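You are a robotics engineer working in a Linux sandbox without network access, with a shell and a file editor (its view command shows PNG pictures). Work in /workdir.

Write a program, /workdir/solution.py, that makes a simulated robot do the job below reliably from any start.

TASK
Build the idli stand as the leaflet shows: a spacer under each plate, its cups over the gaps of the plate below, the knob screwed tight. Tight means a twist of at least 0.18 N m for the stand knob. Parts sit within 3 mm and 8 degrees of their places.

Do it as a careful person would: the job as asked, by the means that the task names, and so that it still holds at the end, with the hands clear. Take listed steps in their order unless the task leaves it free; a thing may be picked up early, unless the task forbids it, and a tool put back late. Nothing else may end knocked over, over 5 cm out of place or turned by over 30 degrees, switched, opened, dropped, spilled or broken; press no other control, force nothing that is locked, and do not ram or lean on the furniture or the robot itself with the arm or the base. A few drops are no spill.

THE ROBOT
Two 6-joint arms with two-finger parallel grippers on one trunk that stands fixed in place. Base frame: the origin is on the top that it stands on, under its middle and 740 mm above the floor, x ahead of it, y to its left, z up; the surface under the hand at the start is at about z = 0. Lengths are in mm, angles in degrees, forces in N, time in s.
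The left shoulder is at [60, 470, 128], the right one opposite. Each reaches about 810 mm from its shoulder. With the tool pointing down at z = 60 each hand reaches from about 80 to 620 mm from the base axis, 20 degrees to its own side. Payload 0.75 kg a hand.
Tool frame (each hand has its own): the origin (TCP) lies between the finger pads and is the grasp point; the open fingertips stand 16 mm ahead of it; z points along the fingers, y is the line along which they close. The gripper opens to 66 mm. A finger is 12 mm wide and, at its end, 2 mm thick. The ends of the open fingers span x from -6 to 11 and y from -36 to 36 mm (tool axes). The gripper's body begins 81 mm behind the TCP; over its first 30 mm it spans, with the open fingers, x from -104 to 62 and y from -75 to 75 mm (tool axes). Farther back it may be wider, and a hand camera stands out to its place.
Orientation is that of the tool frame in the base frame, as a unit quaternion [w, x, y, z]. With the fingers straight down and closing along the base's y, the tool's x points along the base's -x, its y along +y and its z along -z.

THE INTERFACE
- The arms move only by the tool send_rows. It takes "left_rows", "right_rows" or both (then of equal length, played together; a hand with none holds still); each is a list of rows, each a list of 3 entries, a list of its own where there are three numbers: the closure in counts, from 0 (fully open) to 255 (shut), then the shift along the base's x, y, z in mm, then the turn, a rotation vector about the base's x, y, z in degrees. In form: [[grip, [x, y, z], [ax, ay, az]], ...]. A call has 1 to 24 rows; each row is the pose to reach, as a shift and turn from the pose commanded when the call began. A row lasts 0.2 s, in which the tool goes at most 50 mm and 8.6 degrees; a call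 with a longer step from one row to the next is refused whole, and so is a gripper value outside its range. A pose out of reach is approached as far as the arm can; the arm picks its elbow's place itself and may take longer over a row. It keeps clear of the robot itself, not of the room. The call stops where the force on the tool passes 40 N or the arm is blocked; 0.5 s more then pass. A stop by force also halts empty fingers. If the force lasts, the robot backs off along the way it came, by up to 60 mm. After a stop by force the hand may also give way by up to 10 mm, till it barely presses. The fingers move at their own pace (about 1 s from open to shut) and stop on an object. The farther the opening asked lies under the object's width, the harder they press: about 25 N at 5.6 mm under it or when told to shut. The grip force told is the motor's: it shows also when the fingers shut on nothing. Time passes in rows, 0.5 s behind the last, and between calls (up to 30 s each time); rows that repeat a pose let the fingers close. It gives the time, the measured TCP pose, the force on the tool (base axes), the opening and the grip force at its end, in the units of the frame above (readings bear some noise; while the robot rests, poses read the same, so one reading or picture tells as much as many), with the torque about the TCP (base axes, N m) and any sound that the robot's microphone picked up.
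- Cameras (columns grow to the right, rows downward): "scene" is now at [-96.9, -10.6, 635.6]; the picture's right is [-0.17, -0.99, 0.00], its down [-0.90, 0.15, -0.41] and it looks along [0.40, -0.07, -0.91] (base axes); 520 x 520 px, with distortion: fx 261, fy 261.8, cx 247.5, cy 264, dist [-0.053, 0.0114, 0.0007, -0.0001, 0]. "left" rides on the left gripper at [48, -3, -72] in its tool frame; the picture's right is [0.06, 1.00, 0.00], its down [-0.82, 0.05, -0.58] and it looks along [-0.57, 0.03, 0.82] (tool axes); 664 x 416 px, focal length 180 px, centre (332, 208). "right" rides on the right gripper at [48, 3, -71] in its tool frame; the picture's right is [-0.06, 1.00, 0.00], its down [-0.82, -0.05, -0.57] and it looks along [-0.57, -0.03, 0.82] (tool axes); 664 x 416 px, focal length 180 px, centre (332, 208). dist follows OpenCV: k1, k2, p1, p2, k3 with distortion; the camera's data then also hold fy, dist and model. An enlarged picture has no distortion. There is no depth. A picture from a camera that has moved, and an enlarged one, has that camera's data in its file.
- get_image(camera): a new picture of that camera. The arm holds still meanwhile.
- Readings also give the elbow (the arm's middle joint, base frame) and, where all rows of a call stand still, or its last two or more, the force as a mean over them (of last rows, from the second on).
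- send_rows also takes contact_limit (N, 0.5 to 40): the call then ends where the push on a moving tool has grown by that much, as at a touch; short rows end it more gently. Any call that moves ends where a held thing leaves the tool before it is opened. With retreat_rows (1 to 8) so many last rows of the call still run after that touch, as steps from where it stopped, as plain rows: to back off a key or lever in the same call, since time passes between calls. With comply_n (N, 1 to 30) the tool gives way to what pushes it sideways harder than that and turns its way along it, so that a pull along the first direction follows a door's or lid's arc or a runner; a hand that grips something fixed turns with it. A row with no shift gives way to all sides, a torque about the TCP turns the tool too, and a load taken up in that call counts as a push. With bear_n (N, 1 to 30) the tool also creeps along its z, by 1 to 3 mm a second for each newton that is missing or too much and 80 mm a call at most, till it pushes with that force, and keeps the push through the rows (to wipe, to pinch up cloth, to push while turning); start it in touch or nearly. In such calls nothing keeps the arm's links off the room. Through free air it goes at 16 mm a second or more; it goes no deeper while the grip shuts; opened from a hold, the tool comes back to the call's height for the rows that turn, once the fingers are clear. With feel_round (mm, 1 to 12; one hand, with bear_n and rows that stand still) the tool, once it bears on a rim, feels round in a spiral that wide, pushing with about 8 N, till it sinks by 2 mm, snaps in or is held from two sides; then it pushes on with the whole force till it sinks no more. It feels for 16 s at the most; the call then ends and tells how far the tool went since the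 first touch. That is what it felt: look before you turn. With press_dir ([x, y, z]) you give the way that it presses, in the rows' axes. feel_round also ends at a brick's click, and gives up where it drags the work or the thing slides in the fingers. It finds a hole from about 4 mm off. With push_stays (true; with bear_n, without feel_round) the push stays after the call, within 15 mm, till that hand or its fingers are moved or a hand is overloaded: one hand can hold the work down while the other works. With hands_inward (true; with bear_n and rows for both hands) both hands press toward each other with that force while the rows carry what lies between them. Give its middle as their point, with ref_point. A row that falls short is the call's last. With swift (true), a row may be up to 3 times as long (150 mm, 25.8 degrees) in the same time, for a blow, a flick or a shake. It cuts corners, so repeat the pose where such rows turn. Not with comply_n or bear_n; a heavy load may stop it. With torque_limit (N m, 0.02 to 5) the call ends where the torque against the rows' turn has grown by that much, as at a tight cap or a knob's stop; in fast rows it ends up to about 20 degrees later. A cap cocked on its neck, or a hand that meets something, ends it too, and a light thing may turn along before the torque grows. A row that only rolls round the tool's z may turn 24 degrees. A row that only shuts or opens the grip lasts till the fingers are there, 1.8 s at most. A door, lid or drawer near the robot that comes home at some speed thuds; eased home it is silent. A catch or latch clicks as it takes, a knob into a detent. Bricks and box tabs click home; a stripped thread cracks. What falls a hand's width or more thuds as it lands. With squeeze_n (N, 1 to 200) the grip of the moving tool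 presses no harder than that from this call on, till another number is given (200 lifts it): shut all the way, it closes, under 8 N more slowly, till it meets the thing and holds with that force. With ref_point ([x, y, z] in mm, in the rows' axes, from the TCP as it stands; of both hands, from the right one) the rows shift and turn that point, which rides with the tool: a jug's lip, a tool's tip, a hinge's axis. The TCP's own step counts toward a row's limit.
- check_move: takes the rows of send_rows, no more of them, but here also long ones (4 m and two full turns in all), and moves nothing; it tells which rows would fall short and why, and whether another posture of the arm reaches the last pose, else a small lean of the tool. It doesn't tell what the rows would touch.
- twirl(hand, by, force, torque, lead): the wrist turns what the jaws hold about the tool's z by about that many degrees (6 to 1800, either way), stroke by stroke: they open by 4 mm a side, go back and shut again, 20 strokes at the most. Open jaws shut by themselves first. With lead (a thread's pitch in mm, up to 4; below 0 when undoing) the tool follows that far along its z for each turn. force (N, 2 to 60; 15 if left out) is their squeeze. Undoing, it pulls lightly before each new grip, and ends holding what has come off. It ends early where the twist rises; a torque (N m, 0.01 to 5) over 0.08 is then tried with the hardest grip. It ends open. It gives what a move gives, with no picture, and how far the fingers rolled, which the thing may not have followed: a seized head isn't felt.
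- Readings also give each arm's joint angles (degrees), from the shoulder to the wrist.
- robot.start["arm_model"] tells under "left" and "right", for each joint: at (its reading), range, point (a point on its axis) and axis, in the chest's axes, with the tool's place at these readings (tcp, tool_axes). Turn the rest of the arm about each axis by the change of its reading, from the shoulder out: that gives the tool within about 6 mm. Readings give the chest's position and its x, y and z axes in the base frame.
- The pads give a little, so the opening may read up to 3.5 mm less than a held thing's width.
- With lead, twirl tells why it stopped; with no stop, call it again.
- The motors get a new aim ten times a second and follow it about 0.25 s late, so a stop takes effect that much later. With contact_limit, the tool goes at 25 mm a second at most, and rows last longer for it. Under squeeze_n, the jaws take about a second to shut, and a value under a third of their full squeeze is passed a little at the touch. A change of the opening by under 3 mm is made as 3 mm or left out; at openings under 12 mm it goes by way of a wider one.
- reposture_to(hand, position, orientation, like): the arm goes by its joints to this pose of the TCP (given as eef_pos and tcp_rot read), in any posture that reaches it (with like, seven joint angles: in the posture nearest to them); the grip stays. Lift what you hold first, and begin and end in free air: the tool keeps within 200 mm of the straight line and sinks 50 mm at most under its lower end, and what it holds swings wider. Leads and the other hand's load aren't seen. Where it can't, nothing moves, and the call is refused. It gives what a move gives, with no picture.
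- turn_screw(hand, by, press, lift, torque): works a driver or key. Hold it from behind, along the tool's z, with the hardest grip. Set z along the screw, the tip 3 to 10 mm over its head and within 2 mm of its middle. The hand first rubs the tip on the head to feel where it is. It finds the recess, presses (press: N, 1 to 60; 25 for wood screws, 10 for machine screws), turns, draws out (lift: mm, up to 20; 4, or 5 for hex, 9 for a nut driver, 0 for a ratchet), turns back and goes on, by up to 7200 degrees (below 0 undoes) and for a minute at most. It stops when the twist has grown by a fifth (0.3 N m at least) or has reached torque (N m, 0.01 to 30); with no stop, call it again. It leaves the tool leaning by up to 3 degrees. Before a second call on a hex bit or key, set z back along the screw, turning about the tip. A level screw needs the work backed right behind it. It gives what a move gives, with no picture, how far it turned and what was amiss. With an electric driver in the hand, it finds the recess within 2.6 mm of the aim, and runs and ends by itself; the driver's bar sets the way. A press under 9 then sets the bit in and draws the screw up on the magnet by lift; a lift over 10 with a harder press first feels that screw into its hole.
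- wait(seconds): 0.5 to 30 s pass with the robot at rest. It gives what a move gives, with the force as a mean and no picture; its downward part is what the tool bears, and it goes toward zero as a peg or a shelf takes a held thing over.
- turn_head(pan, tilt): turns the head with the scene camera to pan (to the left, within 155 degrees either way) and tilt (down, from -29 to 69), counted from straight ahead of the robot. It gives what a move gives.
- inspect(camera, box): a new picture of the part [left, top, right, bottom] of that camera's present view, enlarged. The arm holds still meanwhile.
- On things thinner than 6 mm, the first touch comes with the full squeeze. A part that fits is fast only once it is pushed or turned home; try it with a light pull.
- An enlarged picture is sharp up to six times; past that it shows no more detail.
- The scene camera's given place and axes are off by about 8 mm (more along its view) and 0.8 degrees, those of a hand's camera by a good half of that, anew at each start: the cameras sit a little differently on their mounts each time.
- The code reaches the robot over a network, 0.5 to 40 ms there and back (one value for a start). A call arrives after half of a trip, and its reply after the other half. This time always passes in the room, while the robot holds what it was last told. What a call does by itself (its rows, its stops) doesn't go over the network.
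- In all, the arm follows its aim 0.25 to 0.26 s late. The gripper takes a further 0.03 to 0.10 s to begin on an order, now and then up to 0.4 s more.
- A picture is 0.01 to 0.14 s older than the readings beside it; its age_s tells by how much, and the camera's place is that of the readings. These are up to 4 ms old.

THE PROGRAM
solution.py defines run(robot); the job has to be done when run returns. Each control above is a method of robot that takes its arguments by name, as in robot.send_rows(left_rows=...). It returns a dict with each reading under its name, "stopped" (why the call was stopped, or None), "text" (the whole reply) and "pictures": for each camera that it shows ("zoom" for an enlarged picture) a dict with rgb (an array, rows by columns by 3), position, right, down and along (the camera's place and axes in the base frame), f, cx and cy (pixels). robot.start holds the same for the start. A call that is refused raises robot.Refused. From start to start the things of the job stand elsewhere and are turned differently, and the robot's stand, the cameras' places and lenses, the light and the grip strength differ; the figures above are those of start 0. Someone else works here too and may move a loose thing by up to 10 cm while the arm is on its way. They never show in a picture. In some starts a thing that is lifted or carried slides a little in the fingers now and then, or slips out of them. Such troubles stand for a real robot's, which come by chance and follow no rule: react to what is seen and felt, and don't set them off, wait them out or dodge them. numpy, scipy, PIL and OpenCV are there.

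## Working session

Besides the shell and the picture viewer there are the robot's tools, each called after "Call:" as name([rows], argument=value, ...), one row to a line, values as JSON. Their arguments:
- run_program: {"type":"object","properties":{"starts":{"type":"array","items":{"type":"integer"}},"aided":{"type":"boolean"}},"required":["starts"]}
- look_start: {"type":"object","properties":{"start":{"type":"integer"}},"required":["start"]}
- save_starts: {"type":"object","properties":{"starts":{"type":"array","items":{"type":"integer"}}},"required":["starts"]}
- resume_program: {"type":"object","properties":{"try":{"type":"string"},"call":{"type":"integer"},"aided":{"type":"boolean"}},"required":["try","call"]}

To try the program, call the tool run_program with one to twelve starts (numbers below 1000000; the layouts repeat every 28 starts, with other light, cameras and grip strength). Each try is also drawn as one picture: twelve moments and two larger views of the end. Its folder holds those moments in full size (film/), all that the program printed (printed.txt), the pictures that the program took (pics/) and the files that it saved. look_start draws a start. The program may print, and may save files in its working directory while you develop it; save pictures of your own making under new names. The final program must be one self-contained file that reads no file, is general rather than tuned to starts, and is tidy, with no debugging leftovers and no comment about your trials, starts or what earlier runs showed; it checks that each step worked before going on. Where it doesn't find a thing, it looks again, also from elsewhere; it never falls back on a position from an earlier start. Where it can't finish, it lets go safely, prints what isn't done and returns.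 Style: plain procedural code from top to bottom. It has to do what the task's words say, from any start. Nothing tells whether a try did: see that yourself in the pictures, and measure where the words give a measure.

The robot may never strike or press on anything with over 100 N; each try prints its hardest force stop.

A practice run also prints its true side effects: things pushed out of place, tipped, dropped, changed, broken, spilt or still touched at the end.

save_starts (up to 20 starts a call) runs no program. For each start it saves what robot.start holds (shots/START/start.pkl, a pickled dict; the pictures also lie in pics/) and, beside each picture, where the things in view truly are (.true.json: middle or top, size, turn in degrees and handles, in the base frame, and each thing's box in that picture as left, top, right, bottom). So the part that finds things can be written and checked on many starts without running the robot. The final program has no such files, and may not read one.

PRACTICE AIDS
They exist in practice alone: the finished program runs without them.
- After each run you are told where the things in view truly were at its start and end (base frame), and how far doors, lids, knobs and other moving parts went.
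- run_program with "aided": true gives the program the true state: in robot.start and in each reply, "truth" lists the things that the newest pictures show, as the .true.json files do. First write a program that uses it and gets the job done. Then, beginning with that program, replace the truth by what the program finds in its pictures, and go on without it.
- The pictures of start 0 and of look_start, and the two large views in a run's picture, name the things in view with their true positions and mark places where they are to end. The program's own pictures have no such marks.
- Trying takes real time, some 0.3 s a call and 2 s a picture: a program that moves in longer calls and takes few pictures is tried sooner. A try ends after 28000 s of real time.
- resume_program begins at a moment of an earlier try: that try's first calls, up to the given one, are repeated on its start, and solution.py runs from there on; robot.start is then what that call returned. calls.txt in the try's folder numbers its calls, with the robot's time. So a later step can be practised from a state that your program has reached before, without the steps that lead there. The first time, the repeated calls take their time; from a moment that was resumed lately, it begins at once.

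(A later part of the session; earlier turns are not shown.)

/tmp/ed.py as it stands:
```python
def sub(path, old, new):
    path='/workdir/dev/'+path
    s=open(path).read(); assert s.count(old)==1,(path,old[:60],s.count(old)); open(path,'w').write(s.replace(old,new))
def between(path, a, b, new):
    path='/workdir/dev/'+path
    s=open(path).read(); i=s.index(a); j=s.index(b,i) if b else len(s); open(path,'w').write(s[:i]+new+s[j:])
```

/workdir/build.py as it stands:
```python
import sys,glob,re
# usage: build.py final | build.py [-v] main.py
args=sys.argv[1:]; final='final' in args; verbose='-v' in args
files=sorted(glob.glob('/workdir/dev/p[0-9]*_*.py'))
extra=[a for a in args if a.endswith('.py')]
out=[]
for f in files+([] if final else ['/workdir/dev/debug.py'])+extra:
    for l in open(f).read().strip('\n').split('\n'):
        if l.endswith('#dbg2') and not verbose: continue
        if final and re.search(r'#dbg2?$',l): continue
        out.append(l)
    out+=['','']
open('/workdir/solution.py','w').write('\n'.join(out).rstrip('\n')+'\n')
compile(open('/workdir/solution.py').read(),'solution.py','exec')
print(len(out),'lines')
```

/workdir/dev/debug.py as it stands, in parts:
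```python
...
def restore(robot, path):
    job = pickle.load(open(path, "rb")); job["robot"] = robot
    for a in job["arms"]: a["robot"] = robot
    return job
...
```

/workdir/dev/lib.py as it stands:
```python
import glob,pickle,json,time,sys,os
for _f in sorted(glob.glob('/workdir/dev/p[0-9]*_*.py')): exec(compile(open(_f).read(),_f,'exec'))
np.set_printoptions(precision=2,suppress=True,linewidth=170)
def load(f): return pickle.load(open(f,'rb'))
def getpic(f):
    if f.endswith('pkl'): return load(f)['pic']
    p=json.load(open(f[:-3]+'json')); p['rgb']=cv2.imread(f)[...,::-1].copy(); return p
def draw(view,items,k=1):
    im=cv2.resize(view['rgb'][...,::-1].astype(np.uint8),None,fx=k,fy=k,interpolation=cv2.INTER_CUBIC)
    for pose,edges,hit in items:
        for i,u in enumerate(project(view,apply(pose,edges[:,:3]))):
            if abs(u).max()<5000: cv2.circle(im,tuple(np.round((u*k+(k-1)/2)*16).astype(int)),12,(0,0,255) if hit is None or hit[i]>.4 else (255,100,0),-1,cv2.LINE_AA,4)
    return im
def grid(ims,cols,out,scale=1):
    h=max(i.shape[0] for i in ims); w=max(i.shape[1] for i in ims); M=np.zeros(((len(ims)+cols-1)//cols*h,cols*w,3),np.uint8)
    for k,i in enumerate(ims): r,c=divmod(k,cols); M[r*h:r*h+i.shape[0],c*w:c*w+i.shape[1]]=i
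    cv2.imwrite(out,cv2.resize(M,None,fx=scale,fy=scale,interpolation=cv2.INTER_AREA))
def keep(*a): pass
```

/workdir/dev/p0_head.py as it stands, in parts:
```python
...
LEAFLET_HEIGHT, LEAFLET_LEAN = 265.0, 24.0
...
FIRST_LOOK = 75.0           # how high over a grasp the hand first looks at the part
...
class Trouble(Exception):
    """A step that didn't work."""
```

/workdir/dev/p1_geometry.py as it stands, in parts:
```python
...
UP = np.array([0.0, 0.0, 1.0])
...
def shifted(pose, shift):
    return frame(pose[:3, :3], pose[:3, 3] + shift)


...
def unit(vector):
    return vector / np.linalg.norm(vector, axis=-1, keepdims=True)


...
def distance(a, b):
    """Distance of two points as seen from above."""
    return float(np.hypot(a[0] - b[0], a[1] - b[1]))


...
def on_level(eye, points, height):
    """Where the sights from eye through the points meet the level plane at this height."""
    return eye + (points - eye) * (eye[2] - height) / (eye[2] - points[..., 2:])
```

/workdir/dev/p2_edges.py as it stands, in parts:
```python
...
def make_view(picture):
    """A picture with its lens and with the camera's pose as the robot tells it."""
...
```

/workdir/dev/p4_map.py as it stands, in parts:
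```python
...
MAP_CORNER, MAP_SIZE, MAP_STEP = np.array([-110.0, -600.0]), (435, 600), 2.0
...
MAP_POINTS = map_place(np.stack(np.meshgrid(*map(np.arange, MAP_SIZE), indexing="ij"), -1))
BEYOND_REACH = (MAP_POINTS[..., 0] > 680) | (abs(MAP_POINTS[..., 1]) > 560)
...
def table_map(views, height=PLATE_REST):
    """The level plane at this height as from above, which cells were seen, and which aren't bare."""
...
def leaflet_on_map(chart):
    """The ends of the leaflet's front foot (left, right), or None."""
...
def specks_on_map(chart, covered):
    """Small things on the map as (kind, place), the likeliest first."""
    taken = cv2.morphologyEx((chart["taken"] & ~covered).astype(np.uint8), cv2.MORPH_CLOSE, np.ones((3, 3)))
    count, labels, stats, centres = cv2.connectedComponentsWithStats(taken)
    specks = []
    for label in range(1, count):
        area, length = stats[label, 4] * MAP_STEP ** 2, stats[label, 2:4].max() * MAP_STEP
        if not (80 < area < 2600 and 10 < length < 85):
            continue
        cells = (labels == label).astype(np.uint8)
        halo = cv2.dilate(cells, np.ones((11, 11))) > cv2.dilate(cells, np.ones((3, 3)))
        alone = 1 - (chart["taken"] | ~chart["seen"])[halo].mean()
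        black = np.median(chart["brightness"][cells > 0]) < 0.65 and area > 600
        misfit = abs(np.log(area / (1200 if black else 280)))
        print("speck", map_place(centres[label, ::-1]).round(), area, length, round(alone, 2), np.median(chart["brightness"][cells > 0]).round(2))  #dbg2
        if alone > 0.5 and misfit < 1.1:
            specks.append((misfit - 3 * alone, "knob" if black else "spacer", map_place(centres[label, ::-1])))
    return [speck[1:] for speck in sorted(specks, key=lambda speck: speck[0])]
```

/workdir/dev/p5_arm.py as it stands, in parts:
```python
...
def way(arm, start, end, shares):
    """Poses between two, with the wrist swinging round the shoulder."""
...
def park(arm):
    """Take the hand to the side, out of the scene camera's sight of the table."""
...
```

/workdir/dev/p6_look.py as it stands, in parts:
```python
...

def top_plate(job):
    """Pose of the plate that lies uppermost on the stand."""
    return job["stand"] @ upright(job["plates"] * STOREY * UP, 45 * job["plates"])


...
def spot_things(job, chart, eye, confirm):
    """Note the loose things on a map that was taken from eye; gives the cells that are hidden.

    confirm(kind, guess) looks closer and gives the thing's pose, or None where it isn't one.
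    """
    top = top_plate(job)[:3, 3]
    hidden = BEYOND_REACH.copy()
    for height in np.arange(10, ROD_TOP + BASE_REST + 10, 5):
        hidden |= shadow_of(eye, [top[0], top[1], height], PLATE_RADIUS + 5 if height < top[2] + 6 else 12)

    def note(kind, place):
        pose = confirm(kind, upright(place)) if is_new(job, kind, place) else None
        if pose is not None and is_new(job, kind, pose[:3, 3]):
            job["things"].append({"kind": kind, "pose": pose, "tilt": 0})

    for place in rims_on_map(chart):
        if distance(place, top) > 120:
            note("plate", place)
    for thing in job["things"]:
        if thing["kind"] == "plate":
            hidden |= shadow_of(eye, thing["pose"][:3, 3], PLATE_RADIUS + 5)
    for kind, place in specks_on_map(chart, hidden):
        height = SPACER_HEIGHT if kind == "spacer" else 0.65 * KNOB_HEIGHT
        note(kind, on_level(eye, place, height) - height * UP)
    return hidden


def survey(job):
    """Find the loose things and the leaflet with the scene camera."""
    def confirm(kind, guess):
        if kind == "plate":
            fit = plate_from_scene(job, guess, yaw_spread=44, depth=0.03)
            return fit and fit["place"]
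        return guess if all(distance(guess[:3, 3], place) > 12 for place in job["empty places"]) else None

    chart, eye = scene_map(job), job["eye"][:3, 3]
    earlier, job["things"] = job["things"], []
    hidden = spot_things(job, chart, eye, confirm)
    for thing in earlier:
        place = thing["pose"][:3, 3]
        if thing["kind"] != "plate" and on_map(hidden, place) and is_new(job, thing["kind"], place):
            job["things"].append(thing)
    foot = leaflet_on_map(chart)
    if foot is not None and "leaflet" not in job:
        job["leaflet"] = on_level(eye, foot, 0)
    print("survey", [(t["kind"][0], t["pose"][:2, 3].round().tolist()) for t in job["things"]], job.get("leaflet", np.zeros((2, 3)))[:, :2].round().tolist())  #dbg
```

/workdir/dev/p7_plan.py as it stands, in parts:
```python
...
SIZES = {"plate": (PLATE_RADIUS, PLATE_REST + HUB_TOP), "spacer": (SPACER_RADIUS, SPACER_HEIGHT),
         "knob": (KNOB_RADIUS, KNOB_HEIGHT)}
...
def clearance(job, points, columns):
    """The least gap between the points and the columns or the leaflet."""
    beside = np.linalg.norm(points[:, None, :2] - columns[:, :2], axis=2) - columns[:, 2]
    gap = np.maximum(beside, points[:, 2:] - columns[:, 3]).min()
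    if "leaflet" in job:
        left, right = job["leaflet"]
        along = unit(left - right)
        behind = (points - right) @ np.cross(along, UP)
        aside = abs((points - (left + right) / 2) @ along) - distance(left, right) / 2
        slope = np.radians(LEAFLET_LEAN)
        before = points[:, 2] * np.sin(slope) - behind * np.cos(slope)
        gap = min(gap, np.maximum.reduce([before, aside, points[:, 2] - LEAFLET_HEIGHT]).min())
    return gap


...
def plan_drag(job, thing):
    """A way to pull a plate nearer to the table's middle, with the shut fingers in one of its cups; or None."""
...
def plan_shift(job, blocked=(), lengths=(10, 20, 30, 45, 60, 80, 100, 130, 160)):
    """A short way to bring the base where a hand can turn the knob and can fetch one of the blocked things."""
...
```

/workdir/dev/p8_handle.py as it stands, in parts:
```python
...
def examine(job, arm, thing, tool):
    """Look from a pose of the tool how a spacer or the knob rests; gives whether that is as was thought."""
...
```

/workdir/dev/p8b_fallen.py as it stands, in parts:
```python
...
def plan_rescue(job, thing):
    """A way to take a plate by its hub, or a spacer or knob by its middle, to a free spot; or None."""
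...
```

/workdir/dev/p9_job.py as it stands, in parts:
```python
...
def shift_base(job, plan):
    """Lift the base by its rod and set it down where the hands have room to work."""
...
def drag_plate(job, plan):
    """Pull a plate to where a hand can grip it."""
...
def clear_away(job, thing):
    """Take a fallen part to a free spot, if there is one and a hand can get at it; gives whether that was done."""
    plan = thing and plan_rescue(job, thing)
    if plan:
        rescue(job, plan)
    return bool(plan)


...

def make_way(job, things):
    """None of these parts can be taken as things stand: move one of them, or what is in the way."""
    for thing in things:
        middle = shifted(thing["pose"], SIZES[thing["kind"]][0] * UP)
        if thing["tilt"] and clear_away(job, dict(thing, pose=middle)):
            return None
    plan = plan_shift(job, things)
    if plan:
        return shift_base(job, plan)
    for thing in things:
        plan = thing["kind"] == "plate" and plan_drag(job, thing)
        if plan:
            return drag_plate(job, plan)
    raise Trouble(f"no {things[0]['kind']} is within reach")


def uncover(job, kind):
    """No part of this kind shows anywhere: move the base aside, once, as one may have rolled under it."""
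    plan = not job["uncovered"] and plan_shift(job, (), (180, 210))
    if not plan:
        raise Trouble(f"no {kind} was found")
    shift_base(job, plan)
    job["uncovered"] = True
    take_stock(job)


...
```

```bash
cd /workdir && cat > /tmp/e8.py <<'EOF'
exec(open('/tmp/ed.py').read())
f='p7_plan.py'
between(f,'''        left, right = job["leaflet"]
''','''        gap = min(gap, np.maximum.reduce''','''        behind, aside = from_leaflet(job, points)
        slope = np.radians(LEAFLET_LEAN)
        before = points[:, 2] * np.sin(slope) - behind * np.cos(slope)
        before[points[:, 2] < 20] += 4      # a fingertip may come right up to its foot
''')
f='p6_look.py'
sub(f,'''def top_plate(job):''','''def from_leaflet(job, points):
    """How far the points lie behind the leaflet's foot, and how far beyond its ends."""
    left, right = job["leaflet"]
    along, offsets = unit(left - right), points - (left + right) / 2
    return offsets @ np.cross(along, UP), abs(offsets @ along) - distance(left, right) / 2


def top_plate(job):''')
sub(f,'''PLATE_RADIUS + 5 if height < top[2] + 6 else 12)
''','''PLATE_RADIUS + 5 if height < top[2] + 6 else 12)
    if "leaflet" in job:
        behind, aside = from_leaflet(job, on_level(eye, MAP_POINTS, 0))
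        hidden |= (-2 < behind) & (behind < 25) & (aside < 25)
''')
sub(f,'''    foot = leaflet_on_map(chart)
    if foot is not None and "leaflet" not in job:
        job["leaflet"] = on_level(eye, foot, 0)
''','')
sub(f,'''    earlier, job["things"] = job["things"], []
''','''    foot = None if "leaflet" in job else leaflet_on_map(chart)
    if foot is not None:
        job["leaflet"] = on_level(eye, foot, 0)
    earlier, job["things"] = job["things"], []
''')
f='p4_map.py'
sub(f,'''        area, length = stats[label, 4] * MAP_STEP ** 2, stats[label, 2:4].max() * MAP_STEP
        if not (80 < area < 2600 and 10 < length < 85):''','''        area, (width, length) = stats[label, 4] * MAP_STEP ** 2, np.sort(stats[label, 2:4]) * MAP_STEP
        if not (80 < area < 2600 and width > 5 and 10 < length < 85):''')
f='p9_job.py'
between(f,'def make_way(job, things):','def uncover(','''def fetch_out(job, thing):
    """Take a spacer or knob out of a tight place, after a close look; gives whether a hand could get at it."""
    def by_its_middle():
        return dict(thing, pose=shifted(thing["pose"], SIZES[thing["kind"]][0] * UP))

    plan = plan_rescue(job, by_its_middle())
    if plan:
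        examine(job, plan["arm"], thing, shifted(plan["grasp"], FIRST_LOOK * UP))
        park(plan["arm"])
    return bool(plan) and clear_away(job, by_its_middle())


def make_way(job, things):
    """None of these parts can be taken as things stand: move one of them, or what is in the way."""
    if any(thing["tilt"] and fetch_out(job, thing) for thing in things):
        return None
    plan = plan_shift(job, things)
    if plan:
        return shift_base(job, plan)
    for thing in things:
        plan = thing["kind"] == "plate" and plan_drag(job, thing)
        if plan:
            return drag_plate(job, plan)
        if thing["kind"] != "plate" and fetch_out(job, thing):
            return None
    raise Trouble(f"no {things[0]['kind']} is within reach")


''')
EOF
python3 /tmp/e8.py; cat runs/041_start281/pics/273_zoom.json | head -c 700; echo; sed -n '/^def make_view/,/^def /p' dev/p2_edges.py
cat > /tmp/t24.py <<'EOF'
exec(open('/workdir/dev/lib.py').read())
import re, builtins
from multiprocessing import Pool
def one(d):
    out=[]; specks=[]
    global print
    print=lambda *a: specks.append(a) if a[0]=='speck' else None
    jobs=sorted(glob.glob(d+'/*.job'),key=lambda f:int(re.findall(r'(\d+)\.job',f)[0]))
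    if not jobs: return out
    job=load(jobs[0])
    if 'leaflet' not in job: return [d+' no leaflet']
    js=sorted(glob.glob(d+'/pics/*_zoom.json')); info={}
    for f in js:
        p=json.load(open(f)); info[int(os.path.basename(f).split('_')[0])]=p
    wide=lambda n: n in info and info[n]['position'][2]>560 and info[n]['f']<520
    n=0; runs=[]
    while n<max(info):
        if all(wide(n+i) for i in range(6)): runs.append(n); n+=6
        else: n+=1
    for n in (runs[1:2] if len(sys.argv)>2 else runs[1::2]):
        views=[dict(make_view(getpic(d+'/pics/%03d_zoom.png'%(n+i))),pose=job['eye']) for i in range(6)]
        ch=table_map(views); eye=job['eye'][:3,3]
        b,a=from_leaflet(job,on_level(eye,MAP_POINTS,0)); specks.clear()
        got=specks_on_map(ch,BEYOND_REACH|((-2<b)&(b<25)&(a<25)))
        near=[s[1:] for s in specks if abs(from_leaflet(job,s[1])[0])<45 and from_leaflet(job,s[1])[1]<40]
        out.append('%s %d %s'%(d[-12:],n,near) if near else '.')
    return out
with Pool(4) as P:
    for o in P.map(one,sys.argv[1:]): builtins.print(*o,sep=' ' if set(o)<={'.'} else '\n',end=' ' if set(o)<={'.'} else '\n')
EOF
python3 /tmp/t24.py runs/041_start281; echo; python3 /tmp/t24.py runs/03[0-8]_start* runs/041_start*
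```

```text
{"position": [-92.1, -0.0, 638.9], "right": [-0.0001, -1.0, 0.0], "down": [-0.8905, 0.0001, -0.455], "along": [0.455, 0.0, -0.8905], "f": 1043.7, "cx": 268.8, "cy": 528.2, "age_s": 0.046}
def make_view(picture):
    """A picture with its lens and with the camera's pose as the robot tells it."""
    axes = np.array([picture["right"], picture["down"], picture["along"]], float).T
    u, _, vt = np.linalg.svd(axes)
    rgb = np.asarray(picture["rgb"], np.float32)
    return {"rgb": rgb, "f": float(picture["f"]),
            "centre": np.array([picture["cx"], picture["cy"]]) - 0.5,
            "told": frame(u @ vt, picture["position"])}


def project(view, points):
 
                                                                                          
```

```bash
cd /workdir && python3 - <<'EOF'
s=open('/tmp/t24.py').read()
s=s.replace("wide=lambda n: n in info and info[n]['position'][2]>560 and info[n]['f']<520","first=[info[k] for k in sorted(info)[:6]]; wide=lambda n,i: n in info and info[n]['position'][2]>560 and abs(info[n]['f']/first[i]['f']-1)<.08 and abs(info[n]['cx']-first[i]['cx'])<70 and abs(info[n]['cy']-first[i]['cy'])<70")
s=s.replace("wide(n+i) for","wide(n+i,i) for")
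open('/tmp/t24.py','w').write(s)
EOF
python3 /tmp/t24.py runs/041_start281; echo; python3 /tmp/t24.py runs/03[0-8]_start* runs/041_start*
```

```text
.
.
.
.
041_start281 294 [(array([458., 175.,  12.]), np.float64(224.0), np.float64(26.0), np.float64(0.58), np.float32(1.32))]
041_start281 315 [(array([458., 176.,  12.]), np.float64(220.0), np.float64(24.0), np.float64(0.6), np.float32(1.3))]
041_start281 442 [(array([459., 175.,  12.]), np.float64(188.0), np.float64(26.0), np.float64(0.58), np.float32(1.29))]
041_start281 472 [(array([459., 175.,  12.]), np.float64(192.0), np.float64(26.0), np.float64(0.6), np.float32(1.29))]
041_start281 505 [(array([459., 175.,  12.]), np.float64(188.0), np.float64(26.0), np.float64(0.58), np.float32(1.3))]
041_start281 555 [(array([459., 175.,  12.]), np.float64(188.0), np.float64(26.0), np.float64(0.58), np.float32(1.3))]
041_start281 586 [(array([459., 175.,  12.]), np.float64(192.0), np.float64(26.0), np.float64(0.58), np.float32(1.3))]
041_start281 619 [(array([459., 175.,  12.]), np.float64(200.0), np.float64(28.0), np.float64(0.59), np.float32(1.26))]
041_start281 668 [(array([459., 175.,  12.]), np.float64(188.0), np.float64(26.0), np.float64(0.58), np.float32(1.32))]
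041_start281 699 [(array([459., 175.,  12.]), np.float64(188.0), np.float64(26.0), np.float64(0.58), np.float32(1.3))]
041_start281 721 [(array([459., 175.,  12.]), np.float64(188.0), np.float64(26.0), np.float64(0.58), np.float32(1.3))]
041_start281 771 [(array([459., 175.,  12.]), np.float64(188.0), np.float64(26.0), np.float64(0.58), np.float32(1.31))]
041_start281 801 [(array([459., 176.,  12.]), np.float64(184.0), np.float64(26.0), np.float64(0.58), np.float32(1.31))]
041_start281 834 [(array([459., 175.,  12.]), np.float64(188.0), np.float64(26.0), np.float64(0.58), np.float32(1.3))]
041_start281 883 [(array([459., 178.,  12.]), np.float64(212.0), np.float64(38.0), np.float64(0.57), np.float32(1.15))]
041_start281 913 [(array([459., 175.,  12.]), np.float64(200.0), np.float64(30.0), np.float64(0.57), np.float32(1.26))]

. . . 030_start199 18 [(array([376., 109.,  12.]), np.float64(260.0), np.float64(18.0), np.float64(1.0), np.float32(1.42))]
. . . 030_start203 18 [(array([530.,  60.,  12.]), np.float64(276.0), np.float64(18.0), np.float64(1.0), np.float32(1.47))]
. . . 030_start207 18 [(array([497., 299.,  12.]), np.float64(128.0), np.float64(64.0), np.float64(0.51), np.float32(0.8))]
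. . . 031_start227 18 [(array([369., 103.,  12.]), np.float64(276.0), np.float64(20.0), np.float64(1.0), np.float32(1.36))]
. . . 031_start231 18 [(array([520.,  43.,  12.]), np.float64(280.0), np.float64(20.0), np.float64(1.0), np.float32(1.41))]
  . . . . . 032_start255 18 [(array([373., 111.,  12.]), np.float64(272.0), np.float64(20.0), np.float64(1.0), np.float32(1.43))]
. . . 032_start259 18 [(array([530.,  55.,  12.]), np.float64(268.0), np.float64(20.0), np.float64(1.0), np.float32(1.44))]
. . . . . 033_start227 18 [(array([369., 103.,  12.]), np.float64(268.0), np.float64(20.0), np.float64(1.0), np.float32(1.45))]
. . . 033_start231 18 [(array([520.,  42.,  12.]), np.float64(276.0), np.float64(18.0), np.float64(1.0), np.float32(1.38))]
. . . 033_start236 18 [(array([378., 184.,  12.]), np.float64(272.0), np.float64(18.0), np.float64(1.0), np.float32(1.43))]
. . . 034_start255 18 [(array([373., 111.,  12.]), np.float64(276.0), np.float64(20.0), np.float64(1.0), np.float32(1.39))]
. . . 034_start259 18 [(array([530.,  55.,  12.]), np.float64(268.0), np.float64(20.0), np.float64(1.0), np.float32(1.44))]
. . . . . . . 035_start255 18 [(array([373., 111.,  12.]), np.float64(276.0), np.float64(20.0), np.float64(1.0), np.float32(1.39))]
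. . . 035_start259 18 [(array([530.,  55.,  12.]), np.float64(268.0), np.float64(20.0), np.float64(1.0), np.float32(1.44))]
. . . .   . . . . . . 038_start283 18 [(array([365., 115.,  12.]), np.float64(288.0), np.float64(20.0), np.float64(1.0), np.float32(1.37))]
. . . . . . . . 041_start287 18 [(array([528.,  60.,  12.]), np.float64(272.0), np.float64(18.0), np.float64(1.0), np.float32(1.45))]
. . 
```

```bash
cd /workdir && python3 - <<'EOF'
exec(open('/tmp/ed.py').read())
sub('p4_map.py','''        area, (width, length) = stats[label, 4] * MAP_STEP ** 2, np.sort(stats[label, 2:4]) * MAP_STEP
        if not (80 < area < 2600 and width > 5 and 10 < length < 85):''','''        area, length = stats[label, 4] * MAP_STEP ** 2, stats[label, 2:4].max() * MAP_STEP
        if not (max(80, 4 * length) < area < 2600 and 10 < length < 85):''')
EOF
cat > dev/x18.py <<'EOF'
def make_arm(robot, hand): return None
def HOOK(job):
    job["robot"].count = 383
    return restore(job["robot"], "/workdir/runs/041_start281/c383.job")
EOF
python3 build.py dev/x18.py
```

```text
2252 lines
```

Call:
resume_program(try="041_start281", call=383)

```text
start 281: the program ran to its end; ended at 963 s after 352 calls; force stops 0; side effects: none; picture: runs/042_start281/film.png
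truly, at the start (base frame, mm): idli stand base middle [221.0, 47.0, 79.0], turned -79.0 degrees; spacer middle [286.0, 324.0, 8.0], turned 26.0 degrees; idli plate middle [125.0, 282.0, 13.0], turned -87.0 degrees; spacer middle [297.0, 264.0, 8.0], turned -17.0 degrees; idli plate middle [142.0, -241.0, 13.0], turned 121.0 degrees; spacer middle [248.0, -93.0, 8.0], turned 36.0 degrees; idli plate middle [422.0, -300.0, 13.0], turned 27.0 degrees; stand knob middle [392.0, 104.0, 17.0], turned 46.0 degrees; leaflet middle [569.0, 287.0, 133.0], turned -89.0 degrees
truly, at the end (base frame, mm): idli stand base middle [220.0, 52.0, 79.0], turned -79.0 degrees; spacer middle [220.0, 52.0, 86.0], turned -10.0 degrees; idli plate middle [219.0, 51.0, 65.0], turned -125.0 degrees; spacer middle [220.0, 52.0, 120.0], turned -176.0 degrees; idli plate middle [220.0, 52.0, 99.0], turned 100.0 degrees; spacer middle [220.0, 52.0, 52.0], turned 55.0 degrees; idli plate middle [220.0, 53.0, 133.0], turned 54.0 degrees; stand knob middle [220.0, 52.0, 162.0], turned -58.0 degrees; leaflet middle [569.0, 287.0, 133.0], turned -89.0 degrees
right rescue spacer left 30 [463. 178.   9.] 0 6.4 [349. 203.  23.] 2.0
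right rescue spacer left 30 [463. 178.   9.] 0 6.2 [349. 203.  23.] 2.0
STOPPED stopped in row 22 (left hand): the held thing left the tool; [351. 204.  39.] stray
Trouble: the left arm was stopped: stopped in row 22 (left h
STOPPED stopped in row 6 (left hand): the held thing left the tool;  [276. 233. 186.] spacer
Trouble: the left arm was stopped: stopped in row 6 (left ha
The stand is built and its knob is tight.
```

```bash
cd /workdir && python3 build.py && cp -r dev /tmp/dev_bak8
```

```text
2246 lines
```

Call:
run_program(starts=[308,309,310,311,312,313,314,315,316,317,318,319])

```text
start 308: the program ran to its end; ended at 516 s after 382 calls; force stops 0; side effects: none; picture: runs/043_start308/film.png
truly, at the start (base frame, mm): idli stand base middle [202.0, -70.0, 79.0], turned -103.0 degrees; spacer middle [364.0, 172.0, 8.0], turned -82.0 degrees; idli plate middle [115.0, 168.0, 13.0], turned 97.0 degrees; spacer middle [300.0, 254.0, 8.0], turned 66.0 degrees; idli plate middle [232.0, -314.0, 13.0], turned -140.0 degrees; spacer middle [254.0, 93.0, 8.0], turned -25.0 degrees; idli plate middle [511.0, -255.0, 13.0], turned -75.0 degrees; stand knob middle [356.0, 13.0, 17.0], turned -24.0 degrees; leaflet middle [564.0, 126.0, 133.0], turned -90.0 degrees
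truly, at the end (base frame, mm): idli stand base middle [202.0, -69.0, 79.0], turned -103.0 degrees; spacer middle [203.0, -69.0, 86.0], turned -122.0 degrees; idli plate middle [202.0, -69.0, 99.0], turned 76.0 degrees; spacer middle [202.0, -69.0, 120.0], turned 25.0 degrees; idli plate middle [202.0, -69.0, 65.0], turned -148.0 degrees; spacer middle [202.0, -70.0, 52.0], turned -63.0 degrees; idli plate middle [202.0, -69.0, 133.0], turned -59.0 degrees; stand knob middle [202.0, -69.0, 162.0], turned -32.0 degrees
Trouble: the spacer isn't where it was seen
The stand is built and its knob is tight.

start 309: the program ran to its end; ended at 518 s after 382 calls; force stops 0; side effects: none; picture: runs/043_start309/film.png
truly, at the start (base frame, mm): idli stand base middle [221.0, 47.0, 79.0], turned -79.0 degrees; spacer middle [286.0, 324.0, 8.0], turned 26.0 degrees; idli plate middle [125.0, 282.0, 13.0], turned -87.0 degrees; spacer middle [297.0, 264.0, 8.0], turned -17.0 degrees; idli plate middle [142.0, -241.0, 13.0], turned 121.0 degrees; spacer middle [248.0, -93.0, 8.0], turned 36.0 degrees; idli plate middle [423.0, -299.0, 13.0], turned 27.0 degrees; stand knob middle [392.0, 104.0, 17.0], turned 46.0 degrees; leaflet middle [568.0, 287.0, 133.0], turned -89.0 degrees
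truly, at the end (base frame, mm): idli stand base middle [223.0, 52.0, 79.0], turned -80.0 degrees; spacer middle [223.0, 52.0, 120.0], turned -5.0 degrees; idli plate middle [222.0, 52.0, 65.0], turned -125.0 degrees; spacer middle [222.0, 51.0, 86.0], turned -40.0 degrees; idli plate middle [223.0, 52.0, 99.0], turned -170.0 degrees; spacer middle [222.0, 52.0, 52.0], turned 48.0 degrees; idli plate middle [223.0, 52.0, 133.0], turned 54.0 degrees; stand knob middle [223.0, 52.0, 162.0], turned -70.0 degrees; leaflet middle [568.0, 287.0, 133.0], turned -89.0 degrees
Trouble: the plate isn't where it was seen
The stand is built and its knob is tight.

start 310: the program ran to its end; ended at 479 s after 346 calls; force stops 0; side effects: none; picture: runs/043_start310/film.png
truly, at the start (base frame, mm): idli stand base middle [311.0, -41.0, 79.0], turned -94.0 degrees; spacer middle [337.0, 91.0, 8.0], turned 118.0 degrees; idli plate middle [289.0, 244.0, 13.0], turned 22.0 degrees; spacer middle [451.0, 44.0, 8.0], turned -27.0 degrees; idli plate middle [168.0, -260.0, 13.0], turned -103.0 degrees; spacer middle [463.0, -130.0, 8.0], turned -44.0 degrees; idli plate middle [443.0, -359.0, 13.0], turned 119.0 degrees; stand knob middle [435.0, 90.0, 17.0], turned 90.0 degrees; leaflet middle [648.0, 114.0, 133.0], turned -93.0 degrees
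truly, at the end (base frame, mm): idli stand base middle [307.0, -48.0, 79.0], turned -94.0 degrees; spacer middle [307.0, -48.0, 52.0], turned 138.0 degrees; idli plate middle [308.0, -48.0, 99.0], turned -4.0 degrees; spacer middle [307.0, -48.0, 86.0], turned -25.0 degrees; idli plate middle [307.0, -48.0, 65.0], turned -139.0 degrees; idli plate middle [308.0, -48.0, 133.0], turned 131.0 degrees; stand knob middle [307.0, -48.0, 162.0], turned 82.0 degrees
straighten 9.1 right 0 60 0.0
The stand is built and its knob is tight.

start 311: the program ran to its end; ended at 735 s after 565 calls; force stops 0; side effects: none; picture: runs/043_start311/film.png
truly, at the start (base frame, mm): idli stand base middle [179.0, -11.0, 79.0], turned -92.0 degrees; spacer middle [342.0, 232.0, 8.0], turned -155.0 degrees; idli plate middle [114.0, 234.0, 13.0], turned 65.0 degrees; spacer middle [369.0, 109.0, 8.0], turned 134.0 degrees; idli plate middle [142.0, -232.0, 13.0], turned 119.0 degrees; spacer middle [211.0, 376.0, 8.0], turned -103.0 degrees; idli plate middle [401.0, -218.0, 13.0], turned -164.0 degrees; stand knob middle [310.0, 27.0, 17.0], turned 164.0 degrees; leaflet middle [506.0, 237.0, 133.0], turned -90.0 degrees
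truly, at the end (base frame, mm): idli stand base middle [190.0, -21.0, 79.0], turned -92.0 degrees; spacer middle [190.0, -20.0, 86.0], turned 142.0 degrees; idli plate middle [190.0, -21.0, 99.0], turned 88.0 degrees; spacer middle [190.0, -21.0, 52.0], turned 63.0 degrees; idli plate middle [190.0, -20.0, 65.0], turned 133.0 degrees; spacer middle [190.0, -21.0, 120.0], turned -53.0 degrees; idli plate middle [190.0, -20.0, 133.0], turned -137.0 degrees; stand knob middle [190.0, -21.0, 162.0], turned 171.0 degrees; leaflet middle [506.0, 237.0, 133.0], turned -90.0 degrees
shift right -8 35 [ 15. -13.   0.] 1.0
Trouble: the plate isn't where it was seen
STOPPED stopped in row 6 (left hand): the held thing left the tool;  [346. 222. 186.] spacer
Trouble: the left arm was stopped: stopped in row 6 (left ha
STOPPED stopped in row 5 (left hand): the held thing left the tool;  [116. 223.  58.] plate
Trouble: the left arm was stopped: stopped in row 5 (left ha
STOPPED stopped in row 7 (left hand): the held thing left the tool;  [218. 364. 206.] spacer
Trouble: the left arm was stopped: stopped in row 7 (left ha
The stand is built and its knob is tight.

start 312: the program ran to its end; ended at 531 s after 383 calls; force stops 0; side effects: none; picture: runs/043_start312/film.png
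truly, at the start (base frame, mm): idli stand base middle [166.0, -59.0, 79.0], turned -90.0 degrees; spacer middle [252.0, 312.0, 8.0], turned -165.0 degrees; idli plate middle [88.0, 263.0, 13.0], turned -30.0 degrees; spacer middle [330.0, 113.0, 8.0], turned -6.0 degrees; idli plate middle [54.0, -272.0, 13.0], turned -176.0 degrees; spacer middle [360.0, -41.0, 8.0], turned -121.0 degrees; idli plate middle [442.0, -317.0, 13.0], turned 170.0 degrees; stand knob middle [288.0, 53.0, 17.0], turned -167.0 degrees; leaflet middle [514.0, 159.0, 133.0], turned -90.0 degrees
truly, at the end (base frame, mm): idli stand base middle [192.0, -76.0, 79.0], turned -89.0 degrees; spacer middle [193.0, -76.0, 120.0], turned 127.0 degrees; idli plate middle [193.0, -75.0, 133.0], turned -134.0 degrees; spacer middle [193.0, -76.0, 86.0], turned -30.0 degrees; idli plate middle [193.0, -76.0, 65.0], turned -134.0 degrees; spacer middle [192.0, -76.0, 52.0], turned -82.0 degrees; idli plate middle [193.0, -76.0, 99.0], turned -179.0 degrees; stand knob middle [192.0, -76.0, 162.0], turned 133.0 degrees; leaflet middle [514.0, 159.0, 133.0], turned -90.0 degrees
shift right -15 35 [ 28. -10.   0.] 1.2
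relay plate left -15 -30 -49 [310. 180.  12.] 1.0
The stand is built and its knob is tight.

start 313: the program ran to its end; ended at 534 s after 396 calls; force stops 0; side effects: none; picture: runs/043_start313/film.png
truly, at the start (base frame, mm): idli stand base middle [264.0, 10.0, 79.0], turned -89.0 degrees; spacer middle [429.0, 194.0, 8.0], turned -126.0 degrees; idli plate middle [152.0, 252.0, 13.0], turned 132.0 degrees; spacer middle [467.0, 129.0, 8.0], turned 162.0 degrees; idli plate middle [179.0, -295.0, 13.0], turned 100.0 degrees; spacer middle [409.0, -6.0, 8.0], turned -125.0 degrees; idli plate middle [437.0, -294.0, 13.0], turned 108.0 degrees; stand knob middle [469.0, 5.0, 17.0], turned 141.0 degrees; leaflet middle [614.0, 206.0, 133.0], turned -89.0 degrees
truly, at the end (base frame, mm): idli stand base middle [262.0, 12.0, 79.0], turned -89.0 degrees; spacer middle [262.0, 13.0, 120.0], turned -155.0 degrees; idli plate middle [262.0, 12.0, 65.0], turned 136.0 degrees; spacer middle [262.0, 12.0, 86.0], turned 142.0 degrees; idli plate middle [262.0, 13.0, 99.0], turned 90.0 degrees; spacer middle [262.0, 12.0, 52.0], turned -159.0 degrees; idli plate middle [263.0, 12.0, 133.0], turned 135.0 degrees; stand knob middle [262.0, 12.0, 162.0], turned 125.0 degrees; leaflet middle [614.0, 206.0, 133.0], turned -89.0 degrees
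STOPPED stopped in row 1 (left hand): the held thing left the tool;  [161. 250.  60.] plate
Trouble: the left arm was stopped: stopped in row 1 (left ha
The stand is built and its knob is tight.

start 314: the program ran to its end; ended at 547 s after 415 calls; force stops 0; side effects: none; picture: runs/043_start314/film.png
truly, at the start (base frame, mm): idli stand base middle [220.0, -33.0, 79.0], turned -89.0 degrees; spacer middle [296.0, 155.0, 8.0], turned 173.0 degrees; idli plate middle [138.0, 263.0, 13.0], turned 110.0 degrees; spacer middle [339.0, 233.0, 8.0], turned -142.0 degrees; idli plate middle [136.0, -256.0, 13.0], turned -125.0 degrees; spacer middle [448.0, -98.0, 8.0], turned -142.0 degrees; idli plate middle [394.0, -272.0, 13.0], turned 96.0 degrees; stand knob middle [362.0, 128.0, 17.0], turned -12.0 degrees; leaflet middle [564.0, 207.0, 133.0], turned -90.0 degrees
truly, at the end (base frame, mm): idli stand base middle [222.0, -35.0, 79.0], turned -90.0 degrees; spacer middle [223.0, -35.0, 52.0], turned 122.0 degrees; idli plate middle [223.0, -35.0, 133.0], turned 134.0 degrees; spacer middle [223.0, -34.0, 120.0], turned 155.0 degrees; idli plate middle [222.0, -34.0, 65.0], turned -135.0 degrees; spacer middle [223.0, -34.0, 86.0], turned -118.0 degrees; idli plate middle [223.0, -35.0, 99.0], turned 89.0 degrees; stand knob middle [222.0, -35.0, 162.0], turned -88.0 degrees; leaflet middle [564.0, 207.0, 133.0], turned -90.0 degrees
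STOPPED stopped in row 7 (left hand): the held thing left the tool;  [342. 237. 207.] spacer
Trouble: the left arm was stopped: stopped in row 7 (left ha
The stand is built and its knob is tight.

start 315: the program ran to its end; ended at 484 s after 354 calls; force stops 0; side effects: none; picture: runs/043_start315/film.png
truly, at the start (base frame, mm): idli stand base middle [369.0, 60.0, 79.0], turned -78.0 degrees; spacer middle [351.0, 284.0, 8.0], turned 156.0 degrees; idli plate middle [120.0, 189.0, 13.0], turned -133.0 degrees; spacer middle [354.0, 417.0, 8.0], turned 108.0 degrees; idli plate middle [226.0, -192.0, 13.0], turned -93.0 degrees; spacer middle [529.0, 50.0, 8.0], turned -2.0 degrees; idli plate middle [488.0, -164.0, 13.0], turned -15.0 degrees; stand knob middle [451.0, 259.0, 17.0], turned -171.0 degrees; leaflet middle [665.0, 265.0, 133.0], turned -89.0 degrees
truly, at the end (base frame, mm): idli stand base middle [374.0, 64.0, 79.0], turned -78.0 degrees; spacer middle [374.0, 64.0, 86.0], turned 137.0 degrees; idli plate middle [374.0, 64.0, 99.0], turned -78.0 degrees; spacer middle [374.0, 64.0, 120.0], turned 57.0 degrees; idli plate middle [374.0, 64.0, 133.0], turned -123.0 degrees; idli plate middle [374.0, 63.0, 65.0], turned -33.0 degrees; stand knob middle [374.0, 64.0, 162.0], turned 127.0 degrees; leaflet middle [665.0, 265.0, 133.0], turned -89.0 degrees
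The stand is built and its knob is tight.

start 316: the program ran to its end; ended at 527 s after 383 calls; force stops 0; side effects: none; picture: runs/043_start316/film.png
truly, at the start (base frame, mm): idli stand base middle [185.0, 0.0, 79.0], turned -90.0 degrees; spacer middle [260.0, 269.0, 8.0], turned -107.0 degrees; idli plate middle [71.0, 222.0, 13.0], turned -170.0 degrees; spacer middle [355.0, 189.0, 8.0], turned -132.0 degrees; idli plate middle [127.0, -267.0, 13.0], turned -17.0 degrees; spacer middle [306.0, -43.0, 8.0], turned -176.0 degrees; idli plate middle [380.0, -223.0, 13.0], turned 46.0 degrees; stand knob middle [294.0, 207.0, 17.0], turned -177.0 degrees; leaflet middle [519.0, 194.0, 133.0], turned -90.0 degrees
truly, at the end (base frame, mm): idli stand base middle [184.0, -4.0, 79.0], turned -89.0 degrees; spacer middle [183.0, -4.0, 120.0], turned -170.0 degrees; idli plate middle [184.0, -4.0, 65.0], turned -135.0 degrees; spacer middle [184.0, -4.0, 86.0], turned 154.0 degrees; idli plate middle [183.0, -4.0, 99.0], turned 0.0 degrees; spacer middle [184.0, -4.0, 52.0], turned -116.0 degrees; idli plate middle [184.0, -5.0, 133.0], turned 44.0 degrees; stand knob middle [184.0, -4.0, 162.0], turned 105.0 degrees; leaflet middle [519.0, 194.0, 133.0], turned -90.0 degrees
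STOPPED stopped in row 6 (right hand): the held thing left the tool; [ 143. -258.  194.] plate
Trouble: the right arm was stopped: stopped in row 6 (right 
The stand is built and its knob is tight.

start 317: the program ran to its end; ended at 535 s after 386 calls; force stops 0; side effects: none; picture: runs/043_start317/film.png
truly, at the start (base frame, mm): idli stand base middle [191.0, 16.0, 79.0], turned -88.0 degrees; spacer middle [297.0, 284.0, 8.0], turned -133.0 degrees; idli plate middle [137.0, 271.0, 13.0], turned 32.0 degrees; spacer middle [314.0, 218.0, 8.0], turned 175.0 degrees; idli plate middle [110.0, -182.0, 13.0], turned -94.0 degrees; spacer middle [283.0, -165.0, 8.0], turned -42.0 degrees; idli plate middle [459.0, -228.0, 13.0], turned 78.0 degrees; stand knob middle [387.0, 243.0, 17.0], turned -22.0 degrees; leaflet middle [559.0, 200.0, 133.0], turned -90.0 degrees
truly, at the end (base frame, mm): idli stand base middle [190.0, 12.0, 79.0], turned -87.0 degrees; spacer middle [190.0, 12.0, 120.0], turned -128.0 degrees; idli plate middle [190.0, 13.0, 99.0], turned 92.0 degrees; spacer middle [190.0, 12.0, 86.0], turned 99.0 degrees; idli plate middle [190.0, 12.0, 65.0], turned -132.0 degrees; spacer middle [191.0, 12.0, 52.0], turned -10.0 degrees; idli plate middle [190.0, 13.0, 133.0], turned 137.0 degrees; stand knob middle [190.0, 12.0, 162.0], turned -115.0 degrees; leaflet middle [559.0, 200.0, 133.0], turned -90.0 degrees
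STOPPED stopped in row 5 (left hand): the held thing left the tool;  [138. 259.  57.] plate
Trouble: the left arm was stopped: stopped in row 5 (left ha
The stand is built and its knob is tight.

start 318: the program ran to its end; ended at 449 s after 316 calls; force stops 0; side effects: none; picture: runs/043_start318/film.png
truly, at the start (base frame, mm): idli stand base middle [188.0, -42.0, 79.0], turned -88.0 degrees; spacer middle [283.0, 122.0, 8.0], turned -93.0 degrees; idli plate middle [156.0, 269.0, 13.0], turned 33.0 degrees; spacer middle [409.0, 129.0, 8.0], turned -77.0 degrees; idli plate middle [238.0, -280.0, 13.0], turned -105.0 degrees; spacer middle [359.0, 162.0, 8.0], turned 1.0 degrees; idli plate middle [512.0, -206.0, 13.0], turned 153.0 degrees; stand knob middle [224.0, 100.0, 17.0], turned 57.0 degrees; leaflet middle [550.0, 175.0, 133.0], turned -89.0 degrees
truly, at the end (base frame, mm): idli stand base middle [190.0, -45.0, 79.0], turned -88.0 degrees; spacer middle [189.0, -45.0, 52.0], turned 146.0 degrees; idli plate middle [189.0, -45.0, 99.0], turned 1.0 degrees; spacer middle [189.0, -45.0, 120.0], turned -141.0 degrees; idli plate middle [189.0, -45.0, 65.0], turned -134.0 degrees; spacer middle [189.0, -45.0, 86.0], turned -69.0 degrees; idli plate middle [190.0, -45.0, 133.0], turned -134.0 degrees; stand knob middle [190.0, -45.0, 162.0], turned 16.0 degrees; leaflet middle [550.0, 175.0, 133.0], turned -89.0 degrees
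The stand is built and its knob is tight.

start 319: the program ran to its end; ended at 528 s after 394 calls; force stops 0; side effects: none; picture: runs/043_start319/film.png
truly, at the start (base frame, mm): idli stand base middle [260.0, 55.0, 79.0], turned -104.0 degrees; spacer middle [409.0, 359.0, 8.0], turned 12.0 degrees; idli plate middle [264.0, 361.0, 13.0], turned 159.0 degrees; spacer middle [456.0, 134.0, 8.0], turned -46.0 degrees; idli plate middle [143.0, -193.0, 13.0], turned -158.0 degrees; spacer middle [435.0, 287.0, 8.0], turned -115.0 degrees; idli plate middle [403.0, -184.0, 13.0], turned 105.0 degrees; stand knob middle [416.0, -13.0, 17.0], turned 59.0 degrees; leaflet middle [601.0, 197.0, 133.0], turned -87.0 degrees
truly, at the end (base frame, mm): idli stand base middle [261.0, 57.0, 79.0], turned -103.0 degrees; spacer middle [262.0, 57.0, 120.0], turned -43.0 degrees; idli plate middle [262.0, 57.0, 133.0], turned 120.0 degrees; spacer middle [261.0, 57.0, 52.0], turned -29.0 degrees; idli plate middle [262.0, 57.0, 65.0], turned -149.0 degrees; idli plate middle [262.0, 57.0, 99.0], turned 165.0 degrees; stand knob middle [261.0, 57.0, 162.0], turned 3.0 degrees; leaflet middle [601.0, 197.0, 133.0], turned -87.0 degrees
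STOPPED stopped in row 5 (right hand): the held thing left the tool; [ 146. -194.  160.] plate
Trouble: the right arm was stopped: stopped in row 5 (right 
The stand is built and its knob is tight.
```

```bash
cd /workdir && for d in runs/043_*; do echo "$(basename $d) $(grep '  twist' $d/log.txt | awk '{printf "%s(%s) ",$2,$3}') | gap $(grep 'knob gap' $d/log.txt | tail -1 | awk '{print $3}') | $(grep -c 'OUT OF' $d/log.txt) $(grep 'anchor' $d/log.txt | grep -c True)"; done; grep '  step' runs/043_start318/log.txt | tr -d '\n' | sed 's/  step/;/g'; echo; python3 build.py final; awk 'length>115' solution.py; grep -n 'dbg\|print(\|\.count\|"time"\|keep(\|checkpoint\|LOG\|HOOK\|open(' solution.py; python3 -m pyflakes solution.py 2>&1 | head; wc solution.py
```

```text
043_start308 0.273(8)  | gap -1.5 | 0 0
043_start309 0.315(10)  | gap -1.0 | 0 0
043_start310 0.28(6)  | gap -1.0 | 0 0
043_start311 0.31(10)  | gap 0.5 | 0 0
043_start312 0.3(9)  | gap -1.5 | 0 0
043_start313 0.277(6)  | gap -0.5 | 0 0
043_start314 0.133(8) 0.163(9) 0.28(3)  | gap -0.5 | 0 0
043_start315 0.302(11)  | gap -0.5 | 0 0
043_start316 0.285(6)  | gap -1.0 | 0 0
043_start317 0.308(8)  | gap -0.5 | 0 0
043_start318 0.283(8)  | gap -0.5 | 0 0
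043_start319 0.275(10)  | gap -1.0 | 0 0
; -27.0 0.28 15.5 0.07; -24.0 0.28 14.7 0.07; -21.0 0.28 14.5 0.07; -19.0 0.29 14.8 0.07; -16.0 0.32 15.5 0.07; -13.0 0.3 14.0 0.07; -10.0 0.36 15.9 0.07; -7.0 0.4 15.6 0.07
2160 lines
PINCH = frame(position=[-(TIP_NEAR + TIP_FAR) / 2, 0, 4.5 - TIP_AHEAD])     # the tool about a point that it pinches
    """Look for such a plate with the scene camera and, while a plate is missing, behind the stand with the hands."""
        return gripping(kind, [0, 0, 0], course, lean) if kind == "plate" else tool_at([0, 0, 0], course, lean) @ PINCH
    if overlap > 0 and (top + PLATE_RADIUS * outward - place) @ normal > 10 and distance(place, top) > PLATE_RADIUS:
2139:            print(f"While letting go: {trouble}")
2152:                    print("The stand is built and its knob is tight.")
2155:            print(f"Trouble: {trouble}")
2157:    print(f"Not done: {job['spacers']} of 3 spacers and {job['plates']} of 3 plates are on, "
python3.13: No module named pyflakes
 2158 12854 99637 solution.py
```

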